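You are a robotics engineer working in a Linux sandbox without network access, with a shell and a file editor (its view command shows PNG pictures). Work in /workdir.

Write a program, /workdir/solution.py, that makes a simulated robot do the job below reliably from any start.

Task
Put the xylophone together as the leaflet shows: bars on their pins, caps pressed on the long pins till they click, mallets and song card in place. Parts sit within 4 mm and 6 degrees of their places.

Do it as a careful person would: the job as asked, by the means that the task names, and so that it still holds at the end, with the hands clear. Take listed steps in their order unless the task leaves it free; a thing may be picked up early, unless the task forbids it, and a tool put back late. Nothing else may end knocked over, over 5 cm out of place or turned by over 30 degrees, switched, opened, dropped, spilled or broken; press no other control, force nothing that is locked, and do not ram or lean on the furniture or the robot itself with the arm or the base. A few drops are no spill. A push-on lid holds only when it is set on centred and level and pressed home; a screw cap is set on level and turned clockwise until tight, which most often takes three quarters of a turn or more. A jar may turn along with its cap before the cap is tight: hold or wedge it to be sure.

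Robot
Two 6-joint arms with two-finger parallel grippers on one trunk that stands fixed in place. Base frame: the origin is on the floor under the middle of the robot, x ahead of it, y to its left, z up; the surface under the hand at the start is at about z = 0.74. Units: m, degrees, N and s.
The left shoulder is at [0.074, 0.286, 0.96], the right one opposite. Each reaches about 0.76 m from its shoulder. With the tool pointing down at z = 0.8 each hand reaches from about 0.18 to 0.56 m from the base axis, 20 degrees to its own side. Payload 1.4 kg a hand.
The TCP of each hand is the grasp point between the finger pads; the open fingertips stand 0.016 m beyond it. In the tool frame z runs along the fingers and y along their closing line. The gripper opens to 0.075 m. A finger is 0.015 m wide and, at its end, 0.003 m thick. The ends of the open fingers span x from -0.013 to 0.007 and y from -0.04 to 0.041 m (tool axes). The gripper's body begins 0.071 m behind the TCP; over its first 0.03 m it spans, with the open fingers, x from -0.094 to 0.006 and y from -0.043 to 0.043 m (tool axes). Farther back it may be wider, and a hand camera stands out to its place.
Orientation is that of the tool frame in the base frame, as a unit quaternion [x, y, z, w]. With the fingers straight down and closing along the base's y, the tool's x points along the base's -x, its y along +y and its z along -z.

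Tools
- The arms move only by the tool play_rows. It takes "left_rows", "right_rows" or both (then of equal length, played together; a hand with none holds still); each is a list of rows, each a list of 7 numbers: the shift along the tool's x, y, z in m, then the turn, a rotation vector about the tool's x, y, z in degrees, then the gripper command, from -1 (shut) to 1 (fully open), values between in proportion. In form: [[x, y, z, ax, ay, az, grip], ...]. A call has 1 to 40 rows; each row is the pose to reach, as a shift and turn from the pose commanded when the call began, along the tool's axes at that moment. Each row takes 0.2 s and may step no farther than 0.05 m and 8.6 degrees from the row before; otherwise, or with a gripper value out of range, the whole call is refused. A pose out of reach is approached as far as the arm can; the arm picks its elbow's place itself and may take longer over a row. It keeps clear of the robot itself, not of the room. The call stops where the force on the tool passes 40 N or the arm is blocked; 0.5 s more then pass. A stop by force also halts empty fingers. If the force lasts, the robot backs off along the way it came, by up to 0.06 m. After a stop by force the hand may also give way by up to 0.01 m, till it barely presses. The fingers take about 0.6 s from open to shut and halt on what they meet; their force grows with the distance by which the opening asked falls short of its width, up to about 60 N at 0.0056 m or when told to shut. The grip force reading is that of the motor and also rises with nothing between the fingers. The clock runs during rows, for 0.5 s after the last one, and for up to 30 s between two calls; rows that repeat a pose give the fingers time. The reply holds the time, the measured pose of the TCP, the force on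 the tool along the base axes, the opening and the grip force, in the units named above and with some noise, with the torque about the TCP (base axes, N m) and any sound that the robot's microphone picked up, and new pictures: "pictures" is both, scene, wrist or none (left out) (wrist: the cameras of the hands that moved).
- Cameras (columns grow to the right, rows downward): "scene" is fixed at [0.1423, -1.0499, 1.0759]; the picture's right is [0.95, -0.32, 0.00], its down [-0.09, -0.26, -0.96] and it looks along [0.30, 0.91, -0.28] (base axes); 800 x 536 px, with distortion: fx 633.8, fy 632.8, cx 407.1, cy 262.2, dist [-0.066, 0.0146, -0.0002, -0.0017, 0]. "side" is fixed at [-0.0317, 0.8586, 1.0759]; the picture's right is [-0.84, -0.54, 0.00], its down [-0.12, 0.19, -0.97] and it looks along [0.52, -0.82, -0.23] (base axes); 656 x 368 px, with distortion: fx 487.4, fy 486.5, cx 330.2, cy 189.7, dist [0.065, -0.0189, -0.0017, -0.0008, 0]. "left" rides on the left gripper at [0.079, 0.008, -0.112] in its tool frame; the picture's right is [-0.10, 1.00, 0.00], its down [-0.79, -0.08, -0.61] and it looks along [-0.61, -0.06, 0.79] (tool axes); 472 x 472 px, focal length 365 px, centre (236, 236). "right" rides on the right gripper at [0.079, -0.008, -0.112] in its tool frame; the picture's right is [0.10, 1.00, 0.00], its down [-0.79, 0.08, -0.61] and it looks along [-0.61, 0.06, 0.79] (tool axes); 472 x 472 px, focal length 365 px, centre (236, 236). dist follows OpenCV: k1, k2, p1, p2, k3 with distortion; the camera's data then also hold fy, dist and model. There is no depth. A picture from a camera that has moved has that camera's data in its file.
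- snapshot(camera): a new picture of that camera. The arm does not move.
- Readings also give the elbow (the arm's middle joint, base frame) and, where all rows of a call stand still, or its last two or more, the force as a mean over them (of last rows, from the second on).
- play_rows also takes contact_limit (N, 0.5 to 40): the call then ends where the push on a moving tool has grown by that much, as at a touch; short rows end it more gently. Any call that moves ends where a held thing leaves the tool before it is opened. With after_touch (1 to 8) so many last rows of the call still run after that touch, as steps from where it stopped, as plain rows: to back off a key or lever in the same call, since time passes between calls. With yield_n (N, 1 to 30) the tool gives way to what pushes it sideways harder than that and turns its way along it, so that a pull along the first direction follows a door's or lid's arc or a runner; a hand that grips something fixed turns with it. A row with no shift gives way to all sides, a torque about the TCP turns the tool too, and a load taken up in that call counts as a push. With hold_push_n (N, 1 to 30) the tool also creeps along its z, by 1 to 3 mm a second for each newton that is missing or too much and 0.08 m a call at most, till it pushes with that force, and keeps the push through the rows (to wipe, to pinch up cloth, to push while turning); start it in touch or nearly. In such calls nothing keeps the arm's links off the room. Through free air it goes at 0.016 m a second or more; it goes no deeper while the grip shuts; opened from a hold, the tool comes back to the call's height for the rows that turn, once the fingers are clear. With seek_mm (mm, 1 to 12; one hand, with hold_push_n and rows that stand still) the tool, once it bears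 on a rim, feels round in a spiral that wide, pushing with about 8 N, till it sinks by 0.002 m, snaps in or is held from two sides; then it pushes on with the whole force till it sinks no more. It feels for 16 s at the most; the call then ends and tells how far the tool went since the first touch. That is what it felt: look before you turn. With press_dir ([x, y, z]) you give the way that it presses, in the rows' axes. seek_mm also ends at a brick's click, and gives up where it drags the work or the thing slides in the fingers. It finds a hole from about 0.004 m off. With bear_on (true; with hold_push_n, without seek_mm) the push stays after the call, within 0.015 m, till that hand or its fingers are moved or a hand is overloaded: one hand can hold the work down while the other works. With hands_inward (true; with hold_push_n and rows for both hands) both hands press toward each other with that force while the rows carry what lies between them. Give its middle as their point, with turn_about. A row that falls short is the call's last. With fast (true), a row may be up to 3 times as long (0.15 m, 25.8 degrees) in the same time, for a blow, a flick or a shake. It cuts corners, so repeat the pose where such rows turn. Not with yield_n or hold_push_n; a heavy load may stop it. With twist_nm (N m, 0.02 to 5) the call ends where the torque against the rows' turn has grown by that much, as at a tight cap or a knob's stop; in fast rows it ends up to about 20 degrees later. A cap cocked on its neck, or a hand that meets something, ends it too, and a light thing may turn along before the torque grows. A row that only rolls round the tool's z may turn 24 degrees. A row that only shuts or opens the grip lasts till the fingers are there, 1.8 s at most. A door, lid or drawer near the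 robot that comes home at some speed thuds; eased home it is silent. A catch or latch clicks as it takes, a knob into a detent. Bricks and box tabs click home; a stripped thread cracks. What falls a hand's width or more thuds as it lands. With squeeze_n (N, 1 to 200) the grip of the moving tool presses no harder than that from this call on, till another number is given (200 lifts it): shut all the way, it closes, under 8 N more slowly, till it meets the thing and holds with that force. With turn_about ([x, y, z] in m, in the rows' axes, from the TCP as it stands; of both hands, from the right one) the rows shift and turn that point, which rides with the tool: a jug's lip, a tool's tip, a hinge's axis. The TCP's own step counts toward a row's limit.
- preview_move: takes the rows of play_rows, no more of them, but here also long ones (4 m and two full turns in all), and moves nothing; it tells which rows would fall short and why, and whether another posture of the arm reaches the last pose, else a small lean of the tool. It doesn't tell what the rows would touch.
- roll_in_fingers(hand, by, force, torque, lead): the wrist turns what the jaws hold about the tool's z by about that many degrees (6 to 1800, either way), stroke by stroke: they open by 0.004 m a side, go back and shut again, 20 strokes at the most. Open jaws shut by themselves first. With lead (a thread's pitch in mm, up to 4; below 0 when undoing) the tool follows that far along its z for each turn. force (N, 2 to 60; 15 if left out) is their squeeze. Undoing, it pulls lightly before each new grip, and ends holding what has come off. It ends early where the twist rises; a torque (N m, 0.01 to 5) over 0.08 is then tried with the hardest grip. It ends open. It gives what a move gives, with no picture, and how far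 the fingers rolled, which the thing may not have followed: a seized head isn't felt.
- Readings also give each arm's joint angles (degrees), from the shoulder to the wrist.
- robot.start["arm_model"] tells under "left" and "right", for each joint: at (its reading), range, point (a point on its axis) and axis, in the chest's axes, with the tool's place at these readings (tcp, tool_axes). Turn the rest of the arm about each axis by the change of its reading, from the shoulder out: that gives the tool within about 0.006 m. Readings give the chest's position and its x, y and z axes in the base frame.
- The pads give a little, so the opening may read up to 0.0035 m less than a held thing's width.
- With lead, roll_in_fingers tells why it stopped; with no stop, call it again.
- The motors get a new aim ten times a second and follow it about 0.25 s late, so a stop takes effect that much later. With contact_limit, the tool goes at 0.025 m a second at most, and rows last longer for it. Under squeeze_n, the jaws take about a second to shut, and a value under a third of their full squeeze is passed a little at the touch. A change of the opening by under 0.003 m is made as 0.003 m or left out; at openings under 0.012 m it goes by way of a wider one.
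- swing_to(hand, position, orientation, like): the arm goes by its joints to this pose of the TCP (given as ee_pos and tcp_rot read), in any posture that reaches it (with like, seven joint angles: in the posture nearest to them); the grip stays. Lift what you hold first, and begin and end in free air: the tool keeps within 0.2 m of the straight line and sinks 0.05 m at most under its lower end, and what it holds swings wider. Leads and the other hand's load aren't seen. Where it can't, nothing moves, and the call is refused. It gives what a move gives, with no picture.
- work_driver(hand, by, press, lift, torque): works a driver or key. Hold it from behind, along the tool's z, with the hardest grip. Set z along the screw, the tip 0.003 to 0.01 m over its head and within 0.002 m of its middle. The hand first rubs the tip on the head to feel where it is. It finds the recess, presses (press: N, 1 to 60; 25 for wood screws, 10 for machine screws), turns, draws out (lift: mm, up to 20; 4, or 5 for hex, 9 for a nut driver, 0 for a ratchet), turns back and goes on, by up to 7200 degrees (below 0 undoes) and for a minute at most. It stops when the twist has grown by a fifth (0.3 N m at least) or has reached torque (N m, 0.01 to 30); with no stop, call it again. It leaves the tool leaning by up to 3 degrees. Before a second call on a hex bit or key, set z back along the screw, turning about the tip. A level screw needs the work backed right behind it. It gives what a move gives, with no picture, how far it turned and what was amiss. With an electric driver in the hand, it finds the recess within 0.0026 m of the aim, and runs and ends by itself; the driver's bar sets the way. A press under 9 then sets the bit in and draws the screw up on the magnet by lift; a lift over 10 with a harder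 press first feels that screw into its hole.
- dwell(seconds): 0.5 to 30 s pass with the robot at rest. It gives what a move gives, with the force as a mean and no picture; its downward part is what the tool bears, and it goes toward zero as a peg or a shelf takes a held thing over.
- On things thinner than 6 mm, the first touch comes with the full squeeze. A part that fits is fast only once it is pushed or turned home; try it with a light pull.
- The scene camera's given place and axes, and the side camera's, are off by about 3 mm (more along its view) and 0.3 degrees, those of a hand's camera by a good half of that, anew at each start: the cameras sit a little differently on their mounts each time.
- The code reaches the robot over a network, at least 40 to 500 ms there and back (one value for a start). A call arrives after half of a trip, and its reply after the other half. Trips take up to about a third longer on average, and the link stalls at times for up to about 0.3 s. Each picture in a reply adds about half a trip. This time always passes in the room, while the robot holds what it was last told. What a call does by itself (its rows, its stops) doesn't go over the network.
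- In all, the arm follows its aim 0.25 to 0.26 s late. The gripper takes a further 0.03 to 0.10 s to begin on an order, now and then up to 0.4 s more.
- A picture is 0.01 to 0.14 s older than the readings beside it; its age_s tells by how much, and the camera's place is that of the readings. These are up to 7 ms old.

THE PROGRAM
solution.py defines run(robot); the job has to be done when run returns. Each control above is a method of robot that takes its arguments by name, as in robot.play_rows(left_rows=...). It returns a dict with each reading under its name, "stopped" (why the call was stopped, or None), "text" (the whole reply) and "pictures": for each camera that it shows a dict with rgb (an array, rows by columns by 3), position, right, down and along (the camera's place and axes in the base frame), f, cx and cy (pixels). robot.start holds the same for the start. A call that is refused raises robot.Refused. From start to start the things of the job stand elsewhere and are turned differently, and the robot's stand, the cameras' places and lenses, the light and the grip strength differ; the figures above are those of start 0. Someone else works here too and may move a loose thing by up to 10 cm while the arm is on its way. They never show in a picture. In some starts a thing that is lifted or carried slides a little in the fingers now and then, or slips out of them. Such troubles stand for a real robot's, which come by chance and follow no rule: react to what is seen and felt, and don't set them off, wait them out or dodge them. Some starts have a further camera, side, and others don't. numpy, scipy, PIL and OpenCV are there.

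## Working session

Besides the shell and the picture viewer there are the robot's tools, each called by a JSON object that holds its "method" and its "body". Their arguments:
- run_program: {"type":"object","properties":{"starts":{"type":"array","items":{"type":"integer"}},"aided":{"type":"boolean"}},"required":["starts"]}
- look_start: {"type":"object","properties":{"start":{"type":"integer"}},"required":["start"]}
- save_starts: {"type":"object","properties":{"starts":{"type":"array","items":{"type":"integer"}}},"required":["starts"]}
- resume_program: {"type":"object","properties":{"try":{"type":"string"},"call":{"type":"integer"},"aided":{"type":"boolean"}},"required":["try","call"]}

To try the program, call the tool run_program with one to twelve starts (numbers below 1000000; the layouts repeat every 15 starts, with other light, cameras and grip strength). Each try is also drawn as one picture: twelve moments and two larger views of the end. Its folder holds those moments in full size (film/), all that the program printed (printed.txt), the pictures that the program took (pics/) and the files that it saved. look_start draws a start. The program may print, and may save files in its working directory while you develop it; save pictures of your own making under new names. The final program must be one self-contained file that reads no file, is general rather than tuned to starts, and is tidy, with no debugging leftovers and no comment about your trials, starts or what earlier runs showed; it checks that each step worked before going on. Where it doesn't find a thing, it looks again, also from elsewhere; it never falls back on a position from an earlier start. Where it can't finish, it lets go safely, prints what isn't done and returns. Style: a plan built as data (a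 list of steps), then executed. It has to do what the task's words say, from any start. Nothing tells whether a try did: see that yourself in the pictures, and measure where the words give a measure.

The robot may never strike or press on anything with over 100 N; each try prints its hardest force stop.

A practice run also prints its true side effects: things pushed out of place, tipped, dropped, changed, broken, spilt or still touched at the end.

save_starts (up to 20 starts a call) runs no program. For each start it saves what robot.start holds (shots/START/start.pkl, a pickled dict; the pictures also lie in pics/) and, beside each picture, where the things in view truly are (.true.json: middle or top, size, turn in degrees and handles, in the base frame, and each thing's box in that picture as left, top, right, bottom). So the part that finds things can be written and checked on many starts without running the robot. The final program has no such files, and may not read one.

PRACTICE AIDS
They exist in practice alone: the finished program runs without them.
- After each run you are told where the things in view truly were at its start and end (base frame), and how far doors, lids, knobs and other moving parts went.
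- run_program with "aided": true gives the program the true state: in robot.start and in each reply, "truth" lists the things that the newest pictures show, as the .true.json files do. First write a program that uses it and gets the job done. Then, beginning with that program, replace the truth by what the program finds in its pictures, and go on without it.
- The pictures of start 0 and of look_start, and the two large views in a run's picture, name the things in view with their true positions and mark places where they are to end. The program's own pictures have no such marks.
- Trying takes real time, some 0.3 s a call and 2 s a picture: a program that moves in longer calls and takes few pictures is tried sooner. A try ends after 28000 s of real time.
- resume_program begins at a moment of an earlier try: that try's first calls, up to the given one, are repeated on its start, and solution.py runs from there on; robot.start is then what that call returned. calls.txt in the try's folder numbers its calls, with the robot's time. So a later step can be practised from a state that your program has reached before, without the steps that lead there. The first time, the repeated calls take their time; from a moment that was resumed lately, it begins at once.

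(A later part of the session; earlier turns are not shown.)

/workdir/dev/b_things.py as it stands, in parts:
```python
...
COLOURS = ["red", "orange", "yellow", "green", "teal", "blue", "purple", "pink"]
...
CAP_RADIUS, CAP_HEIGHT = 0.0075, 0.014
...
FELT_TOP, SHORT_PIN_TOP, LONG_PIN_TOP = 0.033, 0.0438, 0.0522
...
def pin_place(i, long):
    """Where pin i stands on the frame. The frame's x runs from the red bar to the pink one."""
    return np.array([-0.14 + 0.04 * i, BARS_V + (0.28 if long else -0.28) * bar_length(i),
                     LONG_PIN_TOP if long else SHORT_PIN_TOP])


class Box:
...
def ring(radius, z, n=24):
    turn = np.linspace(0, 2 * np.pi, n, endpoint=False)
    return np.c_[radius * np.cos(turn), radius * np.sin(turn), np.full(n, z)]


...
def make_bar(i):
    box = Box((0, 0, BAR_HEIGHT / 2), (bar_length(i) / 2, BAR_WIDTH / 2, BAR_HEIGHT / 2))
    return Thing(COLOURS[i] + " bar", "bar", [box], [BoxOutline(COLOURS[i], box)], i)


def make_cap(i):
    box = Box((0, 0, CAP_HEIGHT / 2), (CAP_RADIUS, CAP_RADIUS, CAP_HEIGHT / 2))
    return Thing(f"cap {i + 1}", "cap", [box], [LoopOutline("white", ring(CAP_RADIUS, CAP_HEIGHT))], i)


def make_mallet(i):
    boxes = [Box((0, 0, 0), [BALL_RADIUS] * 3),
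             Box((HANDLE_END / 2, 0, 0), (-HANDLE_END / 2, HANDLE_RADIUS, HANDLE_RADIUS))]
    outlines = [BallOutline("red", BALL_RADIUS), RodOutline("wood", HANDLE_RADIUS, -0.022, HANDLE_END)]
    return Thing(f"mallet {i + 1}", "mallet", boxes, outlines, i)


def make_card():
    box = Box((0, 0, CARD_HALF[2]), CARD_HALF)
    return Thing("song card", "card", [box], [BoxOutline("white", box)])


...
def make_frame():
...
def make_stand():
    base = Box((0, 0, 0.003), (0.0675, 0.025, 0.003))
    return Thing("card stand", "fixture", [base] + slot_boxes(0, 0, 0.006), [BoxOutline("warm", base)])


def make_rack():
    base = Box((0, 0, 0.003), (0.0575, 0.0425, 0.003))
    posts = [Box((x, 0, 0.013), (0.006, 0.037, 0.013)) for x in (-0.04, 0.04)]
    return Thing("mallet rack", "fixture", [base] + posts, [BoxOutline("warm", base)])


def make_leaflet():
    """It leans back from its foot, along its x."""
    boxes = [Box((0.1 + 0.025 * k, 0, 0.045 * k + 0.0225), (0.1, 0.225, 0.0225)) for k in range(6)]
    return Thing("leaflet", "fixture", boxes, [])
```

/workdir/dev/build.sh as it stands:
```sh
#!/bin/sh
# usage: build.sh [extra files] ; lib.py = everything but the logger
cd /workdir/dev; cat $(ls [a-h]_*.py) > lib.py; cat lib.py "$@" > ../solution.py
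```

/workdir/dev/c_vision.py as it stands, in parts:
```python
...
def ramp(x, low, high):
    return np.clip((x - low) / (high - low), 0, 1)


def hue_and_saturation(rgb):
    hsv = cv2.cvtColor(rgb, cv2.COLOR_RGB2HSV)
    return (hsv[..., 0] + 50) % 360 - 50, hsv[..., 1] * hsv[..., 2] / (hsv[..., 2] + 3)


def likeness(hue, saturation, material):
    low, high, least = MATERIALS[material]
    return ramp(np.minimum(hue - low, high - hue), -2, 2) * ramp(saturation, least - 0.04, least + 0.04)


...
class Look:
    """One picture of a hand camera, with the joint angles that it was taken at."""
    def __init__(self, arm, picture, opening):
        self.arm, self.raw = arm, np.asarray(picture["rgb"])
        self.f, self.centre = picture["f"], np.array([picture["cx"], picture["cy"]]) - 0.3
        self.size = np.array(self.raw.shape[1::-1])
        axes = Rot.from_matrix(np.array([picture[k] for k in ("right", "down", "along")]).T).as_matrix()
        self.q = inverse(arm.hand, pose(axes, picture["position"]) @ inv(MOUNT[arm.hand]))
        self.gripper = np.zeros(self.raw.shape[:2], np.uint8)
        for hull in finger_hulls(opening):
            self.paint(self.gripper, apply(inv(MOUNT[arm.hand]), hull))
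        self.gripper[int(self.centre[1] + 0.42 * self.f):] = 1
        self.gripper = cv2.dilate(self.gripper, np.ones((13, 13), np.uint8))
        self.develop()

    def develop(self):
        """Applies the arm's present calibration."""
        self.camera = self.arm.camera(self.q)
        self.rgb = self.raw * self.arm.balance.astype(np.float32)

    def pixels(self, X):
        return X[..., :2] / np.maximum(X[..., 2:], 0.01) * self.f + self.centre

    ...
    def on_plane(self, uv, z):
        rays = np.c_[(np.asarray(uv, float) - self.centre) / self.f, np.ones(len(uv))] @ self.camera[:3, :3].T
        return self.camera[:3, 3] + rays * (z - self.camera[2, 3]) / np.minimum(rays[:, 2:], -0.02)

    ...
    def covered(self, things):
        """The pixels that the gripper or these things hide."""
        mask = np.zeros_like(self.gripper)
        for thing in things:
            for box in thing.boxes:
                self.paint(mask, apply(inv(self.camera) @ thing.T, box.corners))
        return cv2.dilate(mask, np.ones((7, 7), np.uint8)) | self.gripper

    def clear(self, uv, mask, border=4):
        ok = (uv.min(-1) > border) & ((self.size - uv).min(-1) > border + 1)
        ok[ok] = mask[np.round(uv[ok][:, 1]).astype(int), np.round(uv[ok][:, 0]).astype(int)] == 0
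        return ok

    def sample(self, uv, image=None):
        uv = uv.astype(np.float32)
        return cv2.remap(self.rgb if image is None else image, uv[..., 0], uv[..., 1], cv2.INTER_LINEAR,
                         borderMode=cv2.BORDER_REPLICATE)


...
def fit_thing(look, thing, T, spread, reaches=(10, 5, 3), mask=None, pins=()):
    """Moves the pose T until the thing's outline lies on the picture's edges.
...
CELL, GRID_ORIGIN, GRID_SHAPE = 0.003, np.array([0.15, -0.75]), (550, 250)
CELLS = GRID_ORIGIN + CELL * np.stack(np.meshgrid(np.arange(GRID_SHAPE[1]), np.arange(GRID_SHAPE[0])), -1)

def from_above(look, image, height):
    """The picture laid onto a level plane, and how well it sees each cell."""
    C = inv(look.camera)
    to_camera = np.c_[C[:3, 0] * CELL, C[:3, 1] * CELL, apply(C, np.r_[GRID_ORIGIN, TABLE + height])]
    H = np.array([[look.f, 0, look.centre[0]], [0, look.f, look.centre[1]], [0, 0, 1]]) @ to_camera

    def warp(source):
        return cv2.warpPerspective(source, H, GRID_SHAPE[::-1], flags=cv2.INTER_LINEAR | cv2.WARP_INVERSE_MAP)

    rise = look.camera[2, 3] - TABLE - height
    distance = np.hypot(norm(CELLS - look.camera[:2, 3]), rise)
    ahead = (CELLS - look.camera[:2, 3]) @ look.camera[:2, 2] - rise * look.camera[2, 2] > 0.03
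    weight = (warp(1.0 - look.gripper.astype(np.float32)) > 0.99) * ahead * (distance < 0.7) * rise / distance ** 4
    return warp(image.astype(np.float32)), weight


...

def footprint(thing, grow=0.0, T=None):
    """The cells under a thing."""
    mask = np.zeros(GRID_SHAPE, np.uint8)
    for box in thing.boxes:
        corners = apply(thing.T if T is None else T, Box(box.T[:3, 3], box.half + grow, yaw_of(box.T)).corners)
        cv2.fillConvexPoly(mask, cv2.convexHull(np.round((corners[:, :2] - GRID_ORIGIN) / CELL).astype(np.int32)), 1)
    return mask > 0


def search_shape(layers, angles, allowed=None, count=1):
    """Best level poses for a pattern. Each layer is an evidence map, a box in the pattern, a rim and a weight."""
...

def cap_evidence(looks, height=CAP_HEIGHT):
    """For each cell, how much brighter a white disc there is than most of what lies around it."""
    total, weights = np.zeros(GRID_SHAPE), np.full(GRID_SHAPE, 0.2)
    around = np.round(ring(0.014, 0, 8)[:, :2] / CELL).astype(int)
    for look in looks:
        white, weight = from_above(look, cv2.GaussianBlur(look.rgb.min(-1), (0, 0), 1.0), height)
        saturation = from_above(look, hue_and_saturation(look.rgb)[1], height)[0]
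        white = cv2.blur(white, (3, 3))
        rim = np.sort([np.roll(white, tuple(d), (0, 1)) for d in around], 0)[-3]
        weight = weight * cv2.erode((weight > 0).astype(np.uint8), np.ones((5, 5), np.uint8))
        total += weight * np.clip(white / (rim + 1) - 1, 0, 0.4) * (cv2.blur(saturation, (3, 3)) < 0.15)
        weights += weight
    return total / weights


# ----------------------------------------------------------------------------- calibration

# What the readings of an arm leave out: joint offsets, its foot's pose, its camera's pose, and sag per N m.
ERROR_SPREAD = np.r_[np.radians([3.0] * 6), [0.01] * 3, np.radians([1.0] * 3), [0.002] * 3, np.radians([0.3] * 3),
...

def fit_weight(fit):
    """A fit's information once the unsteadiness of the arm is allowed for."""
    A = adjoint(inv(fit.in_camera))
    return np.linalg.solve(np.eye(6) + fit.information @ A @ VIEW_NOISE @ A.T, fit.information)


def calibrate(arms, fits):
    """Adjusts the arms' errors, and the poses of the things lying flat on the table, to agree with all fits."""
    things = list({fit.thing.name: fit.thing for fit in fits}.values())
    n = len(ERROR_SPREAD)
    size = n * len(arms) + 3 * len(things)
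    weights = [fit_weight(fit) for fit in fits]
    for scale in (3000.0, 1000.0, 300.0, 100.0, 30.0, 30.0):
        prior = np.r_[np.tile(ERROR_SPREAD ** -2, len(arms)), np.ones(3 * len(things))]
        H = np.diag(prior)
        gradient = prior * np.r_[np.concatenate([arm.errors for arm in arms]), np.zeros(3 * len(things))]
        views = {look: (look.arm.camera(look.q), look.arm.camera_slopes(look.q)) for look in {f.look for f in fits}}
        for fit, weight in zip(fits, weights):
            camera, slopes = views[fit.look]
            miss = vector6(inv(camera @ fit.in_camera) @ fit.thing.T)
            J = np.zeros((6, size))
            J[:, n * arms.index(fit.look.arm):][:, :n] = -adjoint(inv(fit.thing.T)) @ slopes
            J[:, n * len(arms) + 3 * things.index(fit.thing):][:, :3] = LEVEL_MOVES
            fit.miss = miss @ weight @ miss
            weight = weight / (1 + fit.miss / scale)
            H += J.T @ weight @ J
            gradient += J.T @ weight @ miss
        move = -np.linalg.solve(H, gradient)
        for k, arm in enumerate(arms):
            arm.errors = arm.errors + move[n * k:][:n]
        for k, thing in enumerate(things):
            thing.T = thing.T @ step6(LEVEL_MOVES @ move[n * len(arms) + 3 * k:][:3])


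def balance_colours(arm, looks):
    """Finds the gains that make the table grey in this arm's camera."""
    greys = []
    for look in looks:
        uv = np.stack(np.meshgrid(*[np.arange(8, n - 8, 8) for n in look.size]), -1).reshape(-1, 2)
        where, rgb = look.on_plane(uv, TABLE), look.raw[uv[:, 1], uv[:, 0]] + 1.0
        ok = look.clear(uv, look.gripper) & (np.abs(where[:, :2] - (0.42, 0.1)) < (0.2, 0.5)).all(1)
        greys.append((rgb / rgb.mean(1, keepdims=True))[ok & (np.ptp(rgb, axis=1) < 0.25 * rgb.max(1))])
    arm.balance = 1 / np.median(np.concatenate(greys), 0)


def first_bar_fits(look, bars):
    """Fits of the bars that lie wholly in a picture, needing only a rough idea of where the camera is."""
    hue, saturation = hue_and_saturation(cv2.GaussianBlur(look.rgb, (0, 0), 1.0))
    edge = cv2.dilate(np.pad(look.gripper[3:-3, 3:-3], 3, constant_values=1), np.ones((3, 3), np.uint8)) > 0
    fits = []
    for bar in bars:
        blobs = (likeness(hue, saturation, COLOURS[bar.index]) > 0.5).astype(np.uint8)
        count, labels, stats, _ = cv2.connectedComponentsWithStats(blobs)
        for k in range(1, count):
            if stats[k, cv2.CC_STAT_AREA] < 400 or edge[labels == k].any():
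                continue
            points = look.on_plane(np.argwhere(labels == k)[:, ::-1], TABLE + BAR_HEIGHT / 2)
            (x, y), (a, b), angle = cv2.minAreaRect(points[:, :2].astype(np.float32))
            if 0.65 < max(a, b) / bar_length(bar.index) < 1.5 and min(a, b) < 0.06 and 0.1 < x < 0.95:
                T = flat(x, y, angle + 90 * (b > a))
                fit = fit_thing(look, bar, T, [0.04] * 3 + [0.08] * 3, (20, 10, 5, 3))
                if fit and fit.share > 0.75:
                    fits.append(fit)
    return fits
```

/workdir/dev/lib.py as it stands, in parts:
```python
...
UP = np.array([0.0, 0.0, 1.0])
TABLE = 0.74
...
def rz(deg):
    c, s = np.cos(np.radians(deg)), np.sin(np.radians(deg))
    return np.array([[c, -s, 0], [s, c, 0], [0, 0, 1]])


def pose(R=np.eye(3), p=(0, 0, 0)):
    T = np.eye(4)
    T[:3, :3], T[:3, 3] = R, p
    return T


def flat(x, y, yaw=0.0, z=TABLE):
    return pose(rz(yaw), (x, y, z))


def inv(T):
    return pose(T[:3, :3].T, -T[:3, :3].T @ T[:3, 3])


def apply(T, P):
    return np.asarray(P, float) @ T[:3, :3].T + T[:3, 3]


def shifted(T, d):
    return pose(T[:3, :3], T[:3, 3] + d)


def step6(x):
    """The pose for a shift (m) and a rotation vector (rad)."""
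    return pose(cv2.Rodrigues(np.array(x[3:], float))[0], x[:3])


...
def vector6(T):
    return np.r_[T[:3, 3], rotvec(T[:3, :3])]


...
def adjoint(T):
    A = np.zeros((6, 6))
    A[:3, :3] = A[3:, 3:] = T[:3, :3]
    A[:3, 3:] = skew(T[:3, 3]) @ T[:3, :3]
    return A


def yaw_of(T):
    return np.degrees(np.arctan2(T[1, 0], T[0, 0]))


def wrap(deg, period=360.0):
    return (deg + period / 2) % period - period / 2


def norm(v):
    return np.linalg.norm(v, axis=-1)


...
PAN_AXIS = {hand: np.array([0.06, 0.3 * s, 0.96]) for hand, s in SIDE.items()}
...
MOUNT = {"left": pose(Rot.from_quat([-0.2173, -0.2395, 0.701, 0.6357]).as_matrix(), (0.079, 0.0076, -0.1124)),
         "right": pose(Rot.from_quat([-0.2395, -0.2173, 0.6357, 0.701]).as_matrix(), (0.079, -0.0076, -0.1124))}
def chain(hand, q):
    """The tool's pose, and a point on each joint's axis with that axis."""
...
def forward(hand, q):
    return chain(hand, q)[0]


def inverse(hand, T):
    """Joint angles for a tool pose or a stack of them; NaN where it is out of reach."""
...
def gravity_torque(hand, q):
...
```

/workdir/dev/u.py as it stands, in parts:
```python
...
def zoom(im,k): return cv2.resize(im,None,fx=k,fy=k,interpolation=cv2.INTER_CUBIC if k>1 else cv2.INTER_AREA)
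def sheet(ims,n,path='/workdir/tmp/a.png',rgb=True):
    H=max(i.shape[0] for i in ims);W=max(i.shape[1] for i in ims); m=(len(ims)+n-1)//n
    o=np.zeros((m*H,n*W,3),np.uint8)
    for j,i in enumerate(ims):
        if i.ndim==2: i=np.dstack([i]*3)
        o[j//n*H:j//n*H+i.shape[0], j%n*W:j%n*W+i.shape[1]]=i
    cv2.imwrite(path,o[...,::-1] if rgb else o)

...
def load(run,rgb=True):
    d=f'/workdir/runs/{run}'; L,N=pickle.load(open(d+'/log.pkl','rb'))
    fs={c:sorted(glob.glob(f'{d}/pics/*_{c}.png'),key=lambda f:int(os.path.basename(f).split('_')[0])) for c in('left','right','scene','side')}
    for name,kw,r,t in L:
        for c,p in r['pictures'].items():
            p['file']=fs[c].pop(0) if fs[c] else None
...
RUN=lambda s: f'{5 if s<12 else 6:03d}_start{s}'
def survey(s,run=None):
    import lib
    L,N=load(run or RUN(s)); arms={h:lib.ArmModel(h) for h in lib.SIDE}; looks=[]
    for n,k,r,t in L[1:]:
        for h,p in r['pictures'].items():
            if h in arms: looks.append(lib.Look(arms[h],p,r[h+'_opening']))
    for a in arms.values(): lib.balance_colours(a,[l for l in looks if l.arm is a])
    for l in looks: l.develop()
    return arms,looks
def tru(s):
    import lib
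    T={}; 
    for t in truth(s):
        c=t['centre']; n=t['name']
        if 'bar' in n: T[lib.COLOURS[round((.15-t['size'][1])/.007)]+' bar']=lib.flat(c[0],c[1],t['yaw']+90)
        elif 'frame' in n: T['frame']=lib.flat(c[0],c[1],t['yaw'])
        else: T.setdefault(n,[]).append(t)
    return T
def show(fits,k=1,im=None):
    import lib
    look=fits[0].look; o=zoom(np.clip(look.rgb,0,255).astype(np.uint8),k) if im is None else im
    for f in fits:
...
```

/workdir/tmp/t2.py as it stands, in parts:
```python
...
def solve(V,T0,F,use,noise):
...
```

```bash
cd /workdir && python3 - <<'E'
import re
s=open('dev/c_vision.py').read()
# look: raw only, slack
s=s.replace('''        self.gripper = np.zeros(self.raw.shape[:2], np.uint8)
''','''        self.slack = arm.slack
        self.gripper = np.zeros(self.raw.shape[:2], np.uint8)
''')
s=s.replace('''        self.develop()

    def develop(self):
        """Applies the arm's present calibration."""
        self.camera = self.arm.camera(self.q)
        self.rgb = self.raw * self.arm.balance.astype(np.float32)
''','''        self.camera = arm.camera(self.q, self.slack)

    @property
    def rgb(self):
        return self.raw * self.arm.balance
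''')
s=s.replace('''    def sample(self, uv, image=None):
        uv = uv.astype(np.float32)
        return cv2.remap(self.rgb if image is None else image, uv[..., 0], uv[..., 1], cv2.INTER_LINEAR,
                         borderMode=cv2.BORDER_REPLICATE)
''','''    def sample(self, uv):
        uv = uv.astype(np.float32)
        return cv2.remap(self.raw, uv[..., 0], uv[..., 1], cv2.INTER_LINEAR,
                         borderMode=cv2.BORDER_REPLICATE) * self.arm.balance
''')
a=s.index('def from_above'); b=s.index('def footprint')
s=s[:a]+'''def from_above(look, height):
    """A picture laid onto a level plane: the cells that it covers, their colours, and how well it sees each."""
    first = np.maximum(((look.camera[1::-1, 3] - GRID_ORIGIN[::-1] - 0.6) / CELL).astype(int), 0)
    region = np.s_[first[0]:first[0] + int(1.2 / CELL), first[1]:]
    C = inv(look.camera)
    X = CELLS[region].astype(np.float32) @ C[:3, :2].T.astype(np.float32) + np.float32(apply(C, UP * (TABLE + height)))
    uv, distance = look.pixels(X), norm(X)
    seen = look.clear(uv, look.gripper, 2) & (X[..., 2] > 0.03) & (distance < 0.65)
    return region, look.sample(uv), seen * (look.camera[2, 3] - TABLE - height) / distance ** 4


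class TopView:
    """What several pictures show on a level plane."""

    def __init__(self, looks, height):
        rows, numbers = [], np.arange(np.prod(GRID_SHAPE)).reshape(GRID_SHAPE)
        for look in looks:
            region, rgb, weight = from_above(look, height)
            seen = weight > 0
            rows.append([numbers[region][seen], weight[seen], rgb.min(-1)[seen] / look.table_level()]
                        + [part[seen] for part in hue_and_saturation(rgb)])
        self.cells, self.weight, self.white, self.hue, self.saturation = map(np.concatenate, zip(*rows))

    def average(self, like):
        """From -1 for no to 1 for yes, for each cell; 0 where no picture saw it."""
        total, weight = (np.bincount(self.cells, w, np.prod(GRID_SHAPE)) for w in (self.weight * (2 * like - 1), self.weight))
        return np.float32(total / (weight + 0.2)).reshape(GRID_SHAPE)

    def of(self, *materials):
        return self.average(np.max([ramp(self.white, 1.2, 1.4) if m == "white" else likeness(self.hue, self.saturation, m)
                                    for m in materials], 0))


'''+s[b:]
s=s.replace('''    def sample(self, uv):''','''    def table_pixels(self):
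        uv = np.stack(np.meshgrid(*[np.arange(8, n - 8, 8) for n in self.size]), -1).reshape(-1, 2)
        where, rgb = self.on_plane(uv, TABLE), self.raw[uv[:, 1], uv[:, 0]] + 1.0
        return rgb[self.clear(uv, self.gripper) & (np.abs(where[:, :2] - (0.44, 0.1)) < (0.24, 0.55)).all(1)
                   & (np.ptp(rgb, axis=1) < 0.25 * rgb.max(1))]

    def table_level(self):
        rgb = self.table_pixels()
        return np.median(rgb) if len(rgb) > 20 else 140.0

    def sample(self, uv):''')
a=s.index('def cap_evidence'); b=s.index('# ----------------------------------------------------------------------------- calibration')
s=s[:a]+'''def cap_evidence(looks, height=CAP_HEIGHT):
    """For each cell, how much brighter a white disc there is than most of what lies around it."""
    total, weights = np.zeros(GRID_SHAPE), np.full(GRID_SHAPE, 0.2)
    around = np.round(ring(0.014, 0, 8)[:, :2] / CELL).astype(int)
    for look in looks:
        region, rgb, weight = from_above(look, height)
        rgb = cv2.blur(rgb, (3, 3))
        white = rgb.min(-1)
        rim = np.sort([np.roll(white, tuple(d), (0, 1)) for d in around], 0)[-3]
        weight = weight * cv2.erode((weight > 0).astype(np.uint8), np.ones((5, 5), np.uint8))
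        brighter = white / np.maximum(rim, 0.8 * look.table_level()) - 1
        total[region] += weight * np.clip(brighter, 0, 0.4) * (hue_and_saturation(rgb)[1] < 0.15)
        weights[region] += weight
    return total / weights


'''+s[b:]
a=s.index('# What the readings of an arm'); b=s.index('def fit_weight')
s=s[:a]+'''# What an arm's readings leave out: joint offsets, its foot's pose, its camera's pose, sag per N m, and backlash.
ERROR_MEAN = np.r_[np.zeros(8), -0.003, np.radians([0, -0.85, 0]), np.zeros(6),
                   np.radians([0, 0.08, 0, 0.3, 0, 0]), np.radians([-0.09, -0.07, -0.02, -0.06, -0.19, -0.13])]
ERROR_SPREAD = np.r_[np.radians([0.5, 1, 1.5, 3, 2, 3]), 0.011, 0.004, 0.005, np.radians([0.3, 0.4, 0.1]),
                     [0.002] * 3, np.radians([0.2] * 3), np.radians([0.01, 0.08, 0.2, 0.6, 0.6, 0.5]),
                     np.radians([0.05] * 6)]
VIEW_NOISE = np.diag(np.r_[[0.0004] * 3, np.radians([0.1] * 3)] ** 2)
LEVEL_MOVES = np.eye(6)[:, [0, 1, 5]]


class ArmModel:
    """Tells where an arm's tool and camera truly are for given readings. slack is each joint's last way, -1 to 1."""

    def __init__(self, hand):
        self.hand, self.errors = hand, ERROR_MEAN.copy()
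        self.slack, self.balance = np.zeros(6), np.ones(3, np.float32)

    def foot(self):
        return pose(p=PAN_AXIS[self.hand]) @ step6(self.errors[6:12]) @ pose(p=-PAN_AXIS[self.hand])

    def bend(self, q, slack):
        e = self.errors
        return np.degrees(e[:6] + e[18:24] * gravity_torque(self.hand, q) + e[24:] * slack)

    def tool(self, q, slack=0.0):
        return self.foot() @ forward(self.hand, q + self.bend(q, slack))

    def camera(self, q, slack=0.0):
        return self.tool(q, slack) @ self.mount()

    def mount(self):
        return MOUNT[self.hand] @ step6(self.errors[12:18])

    def camera_slopes(self, q, slack):
        """How the camera moves with each of the errors, as twists in the base frame."""
        _, points, axes = chain(self.hand, q + self.bend(q, slack))
        joints = adjoint(self.foot()) @ np.r_[np.cross(points, axes).T, axes.T]
        return np.c_[joints, adjoint(pose(p=PAN_AXIS[self.hand])), adjoint(self.camera(q, slack)),
                     joints * gravity_torque(self.hand, q), joints * slack]

    def angles(self, T, slack=0.0):
        """The readings at which the tool truly has the pose T."""
        bent = q = inverse(self.hand, inv(self.foot()) @ T)
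        for _ in range(2):
            q = bent - self.bend(q, slack)
        return q


'''+s[b:]
s=s.replace('np.concatenate([arm.errors for arm in arms])','np.concatenate([a.errors - ERROR_MEAN for a in arms])')
s=s.replace('''        views = {look: (look.arm.camera(look.q), look.arm.camera_slopes(look.q)) for look in {f.look for f in fits}}
''','''        views = {v: (v.arm.camera(v.q, v.slack), v.arm.camera_slopes(v.q, v.slack)) for v in {f.look for f in fits}}
''')
a=s.index('def balance_colours'); b=s.index('def first_bar_fits')
s=s[:a]+'''def balance_colours(arm, looks):
    """Finds the gains that make the table grey in this arm's camera."""
    rgb = np.concatenate([look.table_pixels() for look in looks if look.arm is arm])
    arm.balance = np.float32(1 / np.median(rgb / rgb.mean(1, keepdims=True), 0))


'''+s[b:]
s=s.replace('''                if fit and fit.share > 0.75:
                    fits.append(fit)
    return fits
''','''                if fit and fit.share > 0.75 and abs(fit.T[2, 3] - TABLE) < 0.05:
                    fits.append(fit)
    return fits
''')
open('dev/c_vision.py','w').write(s)
E
cat > dev/d_scene.py <<'E'

# ----------------------------------------------------------------------------- finding the things

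PINS = np.array([pin_place(i, long) for i in range(8) for long in (False, True)])
ON_TABLE = np.array([0.01, 0.01, 0.0003, 0.002, 0.002, 0.1])
RESTING = {"mallet": np.array([0.01, 0.01, 0.008, 0.001, 0.12, 0.1]),
           "cap": np.array([0.005, 0.005, 0.0005, 0.002, 0.002, 0.001]),
           "card": np.array([0.002, 0.0006, 0.0005, 0.035, 0.002, 0.01])}


def refine(thing, T, looks, others=(), reaches=(12, 6, 3)):
    """The pose near T that suits all pictures best, and the fits that agree with it."""
    spread, start, fits = RESTING.get(thing.kind, ON_TABLE), T, []
    looks = [look for look in looks if norm(look.camera[:3, 3] - T[:3, 3]) < 0.58]
    masks = [look.covered(others) for look in looks]
    loose = np.hypot(spread, [0.001] * 3 + [0.003] * 3)
    for first in range(2):
        fits = [fit_thing(look, thing, T, loose, reaches[first:], mask) for look, mask in zip(looks, masks)]
        fits = [fit for fit in fits if fit and fit.share > 0.4 and fit.seen >= 10]
        for scale in (1000.0, 100.0, 20.0):
            H = np.diag(spread ** -2)
            gradient = H @ vector6(inv(start) @ T)
            for fit in fits:
                miss, weight = vector6(inv(fit.T) @ T), fit_weight(fit)
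                fit.miss = miss @ weight @ miss
                weight = weight / (1 + fit.miss / scale)
                H, gradient = H + weight, gradient + weight @ miss
            T = T @ step6(-np.linalg.solve(H, gradient))
    return T, [fit for fit in fits if fit.miss < 60]


class Scene:
    """All that stands on the table."""

    def __init__(self):
        self.frame, self.card = make_frame(), make_card()
        self.stand, self.rack, self.leaflet = make_stand(), make_rack(), make_leaflet()
        self.bars = [make_bar(i) for i in range(8)]
        self.caps = [make_cap(i) for i in range(8)]
        self.mallets = [make_mallet(i) for i in range(2)]
        self.things = [self.frame, *self.bars, *self.mallets, self.stand, self.card, self.rack, self.leaflet, *self.caps]

    def known(self, *left_out):
        return [thing for thing in self.things if thing.T is not None and thing not in left_out]

    def taken(self, things, grow=0.0):
        return np.any([np.zeros(GRID_SHAPE, bool)] + [footprint(t, grow) for t in things if t.T is not None], 0)

    def in_front(self, thing):
        """The things that may hide this one."""
        if thing.kind == "frame":
            return [t for t in self.known(thing) if t.seat is not None or t.kind == "mallet"]
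        return [t for t in self.known(thing) if t.kind == "card" or (t.kind == "mallet" and thing.kind == "bar")]

    def guesses(self, thing, looks, tops):
        """Likely poses of a thing with their scores, from its pattern as seen from above. tops caches the views."""
        def seen(height, *materials):
            if height not in tops:
                tops[height] = TopView(looks, height)
            return tops[height].of(*materials)

        solid = [t for t in self.known(thing) if t.kind in ("frame", "fixture")]
        allowed = ~self.taken(solid)
        if thing is self.frame:
            rails = [(seen(FELT_TOP, "felt"), box, 0.02, 0.25) for box in thing.boxes if 0.15 < box.half[0] < 0.17]
            return search_shape([(seen(0.008, "warm", "felt"), thing.boxes[0], 0.015, 0.5)] + rails, range(0, 360, 4))
        if thing.kind == "bar":
            layer = seen(0.008, COLOURS[thing.index])
            layer[~allowed | self.taken(self.mallets)] = 0
            return search_shape([(layer, thing.boxes[0], 0.012, 1.0)], range(0, 180, 6), allowed, 2)
        if thing.kind == "mallet":
            ball, handle = seen(0.014, "red"), seen(0.014, "wood")
            others = self.taken([m for m in self.mallets if m is not thing], 0.003)
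            handle[~allowed | others], ball[~allowed | others] = -0.5, -1
            found = search_shape([(ball, Box((0, 0, 0), [0.008] * 3), 0.014, 0.5), (handle, thing.boxes[1], 0.012, 0.5)],
                                 range(0, 360, 4), allowed, 2)
            return [(score, shifted(T, UP * 0.013)) for score, T in found]
        if thing.kind == "cap":
            if "caps" not in tops:
                tops["caps"] = cv2.GaussianBlur(cap_evidence(looks), (0, 0), 0.8)
            layer = tops["caps"] * ~self.taken(solid + [c for c in self.caps if c is not thing], 0.005)
            layer *= (norm(CELLS - (0.1, 0.1)) < 0.85) & (CELLS[..., 0] > 0.19)
            cell = np.unravel_index(layer.argmax(), GRID_SHAPE)
            return [(3 * layer[cell], flat(*CELLS[cell]))]
        if thing is self.card:
            return [(1.0, shifted(self.stand.T, UP * 0.006))] if self.stand.T is not None else []
        if thing is self.leaflet:
            layer = seen(0.0, "white")
            foot = [(layer, Box((0.01, 0, 0), (0.01, 0.21, 1)), 0, 1.0), (layer, Box((-0.012, 0, 0), (0.01, 0.21, 1)), 0, -0.7)]
            ends = [(layer, Box((0.006, y, 0), (0.006, 0.012, 1)), 0, -0.15) for y in (-0.23, 0.23)]
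            return search_shape(foot + ends, range(-12, 13, 2), (CELLS[..., 0] > 0.55) & (CELLS[..., 0] < 0.84))
        layer = seen(0.008, "warm")
        layer[self.taken(self.known(thing), 0.004)] = -0.5
        allowed &= norm(CELLS - (0.3, 0.1)) < 0.7
        return search_shape([(layer, thing.boxes[0], 0.015, 1.0)], range(0, 180, 4), allowed, 2)

    def locate(self, thing, looks, tops=None):
        """Looks for a thing anywhere in these pictures. Sets its pose and tells whether it was found."""
        best = None
        for score, T in self.guesses(thing, looks, {} if tops is None else tops):
            if score < 0.25:
                continue
            if not thing.outlines:
                best = (score, T)
                break
            T, fits = refine(thing, T, looks, self.in_front(thing))
            support = score * sum(fit.seen * fit.share for fit in fits)
            if fits and (best is None or support > best[0]):
                best = (support, T)
        thing.score = best and (round(float(score), 2), round(best[0]))
        thing.T = best and best[1]
        return best is not None

    def calibrate_roughly(self, arms, looks):
        """A first calibration, on the bars that single pictures show whole."""
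        fits = []
        for bar in self.bars[1:]:
            own = [fit for look in looks for fit in first_bar_fits(look, [bar])]
            if own:
                places = np.array([fit.T[:2, 3] for fit in own])
                middle = own[np.argmin(norm(places[:, None] - places).sum(1))].T
                bar.T = flat(*middle[:2, 3], yaw_of(middle))
                for fit in own:
                    if abs(wrap(yaw_of(fit.T) - yaw_of(middle))) > 90:
                        half_turn = pose(rz(180))
                        fit.in_camera = fit.in_camera @ half_turn
                        fit.information = adjoint(half_turn) @ fit.information @ adjoint(half_turn)
                fits += [fit for fit in own if norm(fit.T[:2, 3] - middle[:2, 3]) < 0.1]
        self.adjust(arms, looks, fits)

    def calibrate_finely(self, arms, looks):
        """Calibrates on all that the pictures show of the frame and the bars."""
        for reaches, size in (((14, 7, 4), 0.01), ((5, 3), 0.004)):
            fits = [fit_thing(look, thing, thing.T, [size] * 3 + [3 * size] * 3, reaches, look.covered(self.in_front(thing)))
                    for look in looks for thing in [self.frame] + self.bars
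                    if thing.T is not None and norm(thing.T[:3, 3] - look.camera[:3, 3]) < 0.55]
            self.adjust(arms, looks, [fit for fit in fits if fit and fit.share > 0.5 and fit.seen > 20])

    def adjust(self, arms, looks, fits):
        self.fits = fits
        calibrate(arms, fits)
        for look in looks:
            look.camera = look.arm.camera(look.q, look.slack)

    def interpret(self, arms, looks):
        """Calibrates the arms and finds all things in pictures of the untouched table."""
        for arm in arms:
            balance_colours(arm, looks)
        self.calibrate_roughly(arms, looks)
        tops = {}
        for thing in [self.frame] + self.bars:
            score, T = self.guesses(thing, looks, tops)[0]
            thing.T = T if score > 0.25 else None
        self.calibrate_finely(arms, looks)
        tops = {}
        for thing in [self.leaflet, *self.mallets, *self.bars, self.rack, self.stand, self.card, *self.caps]:
            self.locate(thing, looks, tops)

E
dev/build.sh
python3 - <<'E'
s=open('/workdir/dev/u.py').read()
a=s.index('def survey'); b=s.index('def tru(')
s=s[:a]+'''def survey(s,run=None):
    import lib
    L,N=load(run or RUN(s)); arms={h:lib.ArmModel(h) for h in lib.SIDE}; looks=[]; prev={}
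    for n,k,r,t in L:
        for h,a in arms.items():
            q=np.delete(r[h+'_joint angles'],2)
            a.slack=np.clip(a.slack+(q-prev.get(h,q))/.5,-1,1); prev[h]=q
            if n!='start' and h in r['pictures']: looks.append(lib.Look(a,r['pictures'][h],r[h+'_opening']))
    return arms,looks
def topdraw(sc,looks,k=2,extra=()):
    import lib
    tot=np.zeros(lib.GRID_SHAPE+(3,)); W=np.full(lib.GRID_SHAPE,1e-3)
    for l in looks:
        r,rgb,w=lib.from_above(l,.008); w=w**3/1e3; tot[r]+=rgb*w[...,None]; W[r]+=w
    o=zoom(np.clip(tot/W[...,None],0,255).astype(np.uint8),k)
    for t in sc.known():
        for b in t.boxes[:1 if t.name=='leaflet' else 99]:
            p=((lib.apply(t.T,b.corners)[:,:2]-lib.GRID_ORIGIN)/lib.CELL+.5)*k-.5
            cv2.polylines(o,[cv2.convexHull(np.round(p*16).astype(np.int32))],True,(0,0,0) if t.kind!='cap' else (255,0,0),1,cv2.LINE_AA,4)
    return np.ascontiguousarray(o.transpose(1,0,2)[::-1,::-1])
'''+s[b:]
open('/workdir/dev/u.py','w').write(s)
E
cat > tmp/t1.py <<'E'
import sys,time; sys.path.insert(0,'/workdir/dev')
from u import *; from lib import *
for s in map(int,sys.argv[1:]):
    t0=time.time(); arms,looks=survey(s); A=list(arms.values()); TT=tru(s); sc=Scene(); sc.interpret(A,looks)
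    ok=[b for b in sc.bars+[sc.frame] if b.T is not None]
    P=np.array([b.T[:2,3] for b in ok]); Q=np.array([TT[b.name][:2,3] for b in ok]); c=lambda X:(X-X.mean(0))@[1,1j]
    G=flat(*Q.mean(0),np.degrees(np.angle((c(Q)*c(P).conj()).sum())),0)@flat(*-P.mean(0),0,0)
    e=np.array([np.r_[(G@b.T-TT[b.name])[:2,3]*1000,wrap(yaw_of(G@b.T)-yaw_of(TT[b.name]),180)] for b in ok])
    def near(name,things,off):
        X=[apply(G@t.T,off) for t in things if t.T is not None]
        return [round(min([norm(x-t['centre']) for x in X]+[9])*1e3,1) for t in TT[name]]
    print(s,round(time.time()-t0),'gauge',(G[:2,3]*1e3).round(),round(yaw_of(G),1),'bars',abs(e).max(0).round(1),'caps',np.array(near('pin cap',sc.caps,(0,0,.007))),'mal',np.array(near('xylophone mallet',sc.mallets,(-.0665,0,0))),'card',near('song card',[sc.card],(0,0,.035))[0],'missing',[t.name for t in sc.things if t.T is None])
    print('    ',' '.join(f'{t.name[:3]}:{t.score[0]}/{t.score[1]}' for t in sc.things if getattr(t,'score',None) and t.kind!='bar'))
    cv2.imwrite(f'/workdir/tmp/top{s}.png',topdraw(sc,looks)[...,::-1])
    pickle.dump(({h:(a.errors,a.balance) for h,a in arms.items()},{t.name:t.T for t in sc.things},G),open(f'/workdir/tmp/sc{s}.pkl','wb'))
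E
export OMP_NUM_THREADS=1 OPENBLAS_NUM_THREADS=1; (python3 tmp/t1.py 0 1 2 3 4 5 6 7 > tmp/o1.txt &  python3 tmp/t1.py 8 9 10 11 12 13 14 > tmp/o2.txt; wait); cat tmp/o1.txt tmp/o2.txt
```

```text
0 21 gauge [3. 1.] 0.2 bars [1.1 0.8 0.5] caps [2.2 2.4 2.8 2.2] mal [1.5 0.5] card 0.7 missing []
     mal:0.7/276 mal:0.36/193 car:0.53/99 son:1.0/188 mal:0.7/144 lea:0.66/1 cap:1.15/55 cap:1.06/198 cap:1.05/226 cap:1.05/76 cap:1.01/122 cap:1.0/117 cap:0.97/195 cap:0.93/257
1 21 gauge [-8. -1.] -0.3 bars [0.9 2.5 0.5] caps [2.6 2.2 1.9 2.9] mal [2.  4.5] card 1.4 missing []
     mal:0.8/296 mal:0.39/212 car:0.52/112 son:1.0/142 mal:0.64/91 lea:0.6/1 cap:1.18/113 cap:1.17/84 cap:1.16/111 cap:1.11/243 cap:1.11/258 cap:1.1/89 cap:1.1/106 cap:1.05/125
2 20 gauge [-8. -3.] -0.4 bars [0.9 1.2 0.5] caps [2.8 2.6 1.1 2. ] mal [0.5 1.6] card 2.0 missing []
     mal:0.78/192 mal:0.37/191 car:0.51/103 son:1.0/224 mal:0.7/172 lea:0.74/1 cap:1.16/150 cap:1.15/234 cap:1.14/55 cap:1.09/115 cap:1.04/239 cap:1.03/172 cap:1.02/271 cap:0.97/182
3 21 gauge [ 2. -0.] 0.2 bars [0.8 2.8 0.5] caps [2.1 3.2 1.9 3. ] mal [1.5 1.9] card 1.1 missing []
     mal:0.82/447 mal:0.44/372 car:0.5/137 son:1.0/264 mal:0.7/205 lea:0.65/1 cap:1.17/56 cap:1.16/99 cap:1.15/108 cap:1.14/55 cap:1.14/278 cap:1.12/127 cap:1.1/139 cap:1.06/195
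4 21 gauge [12. -1.] 0.0 bars [1.5 2.7 0.5] caps [2.8 3.6 2.9 1.7] mal [1.1 2.6] card 2.9 missing []
     mal:0.75/306 mal:0.42/281 car:0.49/129 son:1.0/84 mal:0.72/211 lea:0.49/0 cap:1.15/110 cap:1.15/110 cap:1.14/82 cap:1.12/81 cap:1.09/157 cap:1.09/208 cap:1.04/200 cap:1.0/92
5 20 gauge [ 4. -0.] -0.1 bars [1.1 1.1 0.6] caps [2.6 3.1 2.1 2.2] mal [2.4 2.1] card 0.7 missing []
     mal:0.85/268 mal:0.4/142 car:0.48/155 son:1.0/297 mal:0.66/73 lea:0.78/1 cap:1.16/91 cap:1.15/276 cap:1.13/136 cap:1.13/103 cap:1.13/238 cap:1.11/187 cap:1.09/233 cap:1.09/131
6 20 gauge [-1. -2.] -0.0 bars [1.5 1.7 0.6] caps [2.7 1.9 2.3 2.6] mal [1.1 0.7] card 4.8 missing []
     mal:0.77/421 mal:0.37/236 car:0.6/130 son:1.0/134 mal:0.72/232 lea:0.71/1 cap:1.17/56 cap:1.13/108 cap:1.12/134 cap:1.12/284 cap:1.09/79 cap:1.09/102 cap:1.07/51 cap:0.99/211
7 20 gauge [4. 1.] 0.1 bars [1.3 1.  0.6] caps [2.3 2.3 3.1 2.2] mal [1.1 1.2] card 1.1 missing []
     mal:0.74/363 mal:0.37/181 car:0.51/125 son:1.0/288 mal:0.67/156 lea:0.74/1 cap:1.17/56 cap:1.16/79 cap:1.14/55 cap:1.13/172 cap:1.1/152 cap:1.06/51 cap:1.04/184 cap:1.04/174
8 22 gauge [13. -2.] 0.0 bars [0.6 0.8 0.6] caps [3.1 1.6 3.3 2. ] mal [1.  0.4] card 0.6 missing []
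     mal:0.66/328 mal:0.36/160 car:0.51/142 son:1.0/282 mal:0.68/114 lea:0.73/1 cap:1.18/103 cap:1.18/56 cap:1.17/85 cap:1.17/90 cap:1.16/111 cap:1.16/133 cap:1.15/110 cap:1.11/224
9 21 gauge [-2. -1.] 0.5 bars [1.  0.9 0.6] caps [3.1 3.  2.8 3. ] mal [1.5 0.8] card 0.4 missing []
     mal:0.61/479 mal:0.37/114 car:0.5/130 son:1.0/190 mal:0.71/200 lea:0.77/1 cap:1.17/115 cap:1.17/84 cap:1.16/56 cap:1.15/347 cap:1.13/81 cap:1.1/53 cap:1.09/102 cap:1.06/51
10 20 gauge [-3. -1.] -0.1 bars [0.9 2.  0.5] caps [2.5 1.7 2.7 2.5] mal [1.2 1.8] card 1.9 missing []
     mal:0.81/250 mal:0.4/246 car:0.61/228 son:1.0/255 mal:0.68/107 lea:0.72/1 cap:1.16/101 cap:1.1/195 cap:1.08/52 cap:1.07/172 cap:1.03/99 cap:1.0/96 cap:0.98/196 cap:0.97/245
11 21 gauge [-0. -2.] 0.5 bars [0.7 1.5 0.5] caps [2.2 2.4 3.3 2.9] mal [1.4 3.2] card 1.3 missing []
     mal:0.81/442 mal:0.45/146 car:0.54/159 son:1.0/248 mal:0.69/93 lea:0.78/1 cap:1.18/180 cap:1.15/83 cap:1.14/88 cap:1.13/280 cap:1.13/237 cap:1.12/150 cap:1.1/175 cap:1.03/87
12 21 gauge [-4. -0.] 0.1 bars [1.6 1.  0.7] caps [2.8 1.5 2.3 1.9] mal [1.3 0.5] card 0.7 missing []
     mal:0.74/382 mal:0.4/314 car:0.53/165 son:1.0/297 mal:0.71/173 lea:0.77/1 cap:1.17/107 cap:1.17/83 cap:1.16/267 cap:1.12/108 cap:1.12/180 cap:1.1/126 cap:1.1/195 cap:1.07/168
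13 21 gauge [8. 2.] 0.2 bars [0.8 1.3 0.4] caps [2.3 1.8 2.3 1.5] mal [1.4 1.9] card 2.1 missing []
     mal:0.8/451 mal:0.39/280 car:0.52/109 son:1.0/174 mal:0.69/174 lea:0.72/1 cap:1.17/61 cap:1.16/99 cap:1.15/106 cap:1.15/147 cap:1.15/159 cap:1.14/219 cap:1.11/96 cap:1.08/220
14 20 gauge [-13.   2.] 0.2 bars [1.4 2.  0.5] caps [2.3 2.2 2.6 4.1] mal [1.1 1.4] card 0.5 missing []
     mal:0.73/285 mal:0.41/283 car:0.53/49 son:1.0/177 mal:0.71/117 lea:0.75/1 cap:1.16/112 cap:1.14/74 cap:1.11/54 cap:1.11/107 cap:1.09/103 cap:1.04/65 cap:0.98/187 cap:0.95/210
```

```bash
cd /workdir && python3 - <<'E'
import sys; sys.path.insert(0,'dev')
from u import *
o=[]
for s in range(15):
    i=cv2.imread(f'tmp/top{s}.png')[30:,10:1010]; cv2.putText(i,str(s),(10,40),0,1.3,(255,255,255),3); o.append(zoom(i,.66))
sheet(o,3,rgb=False)
E
```

```text
(no output)
```

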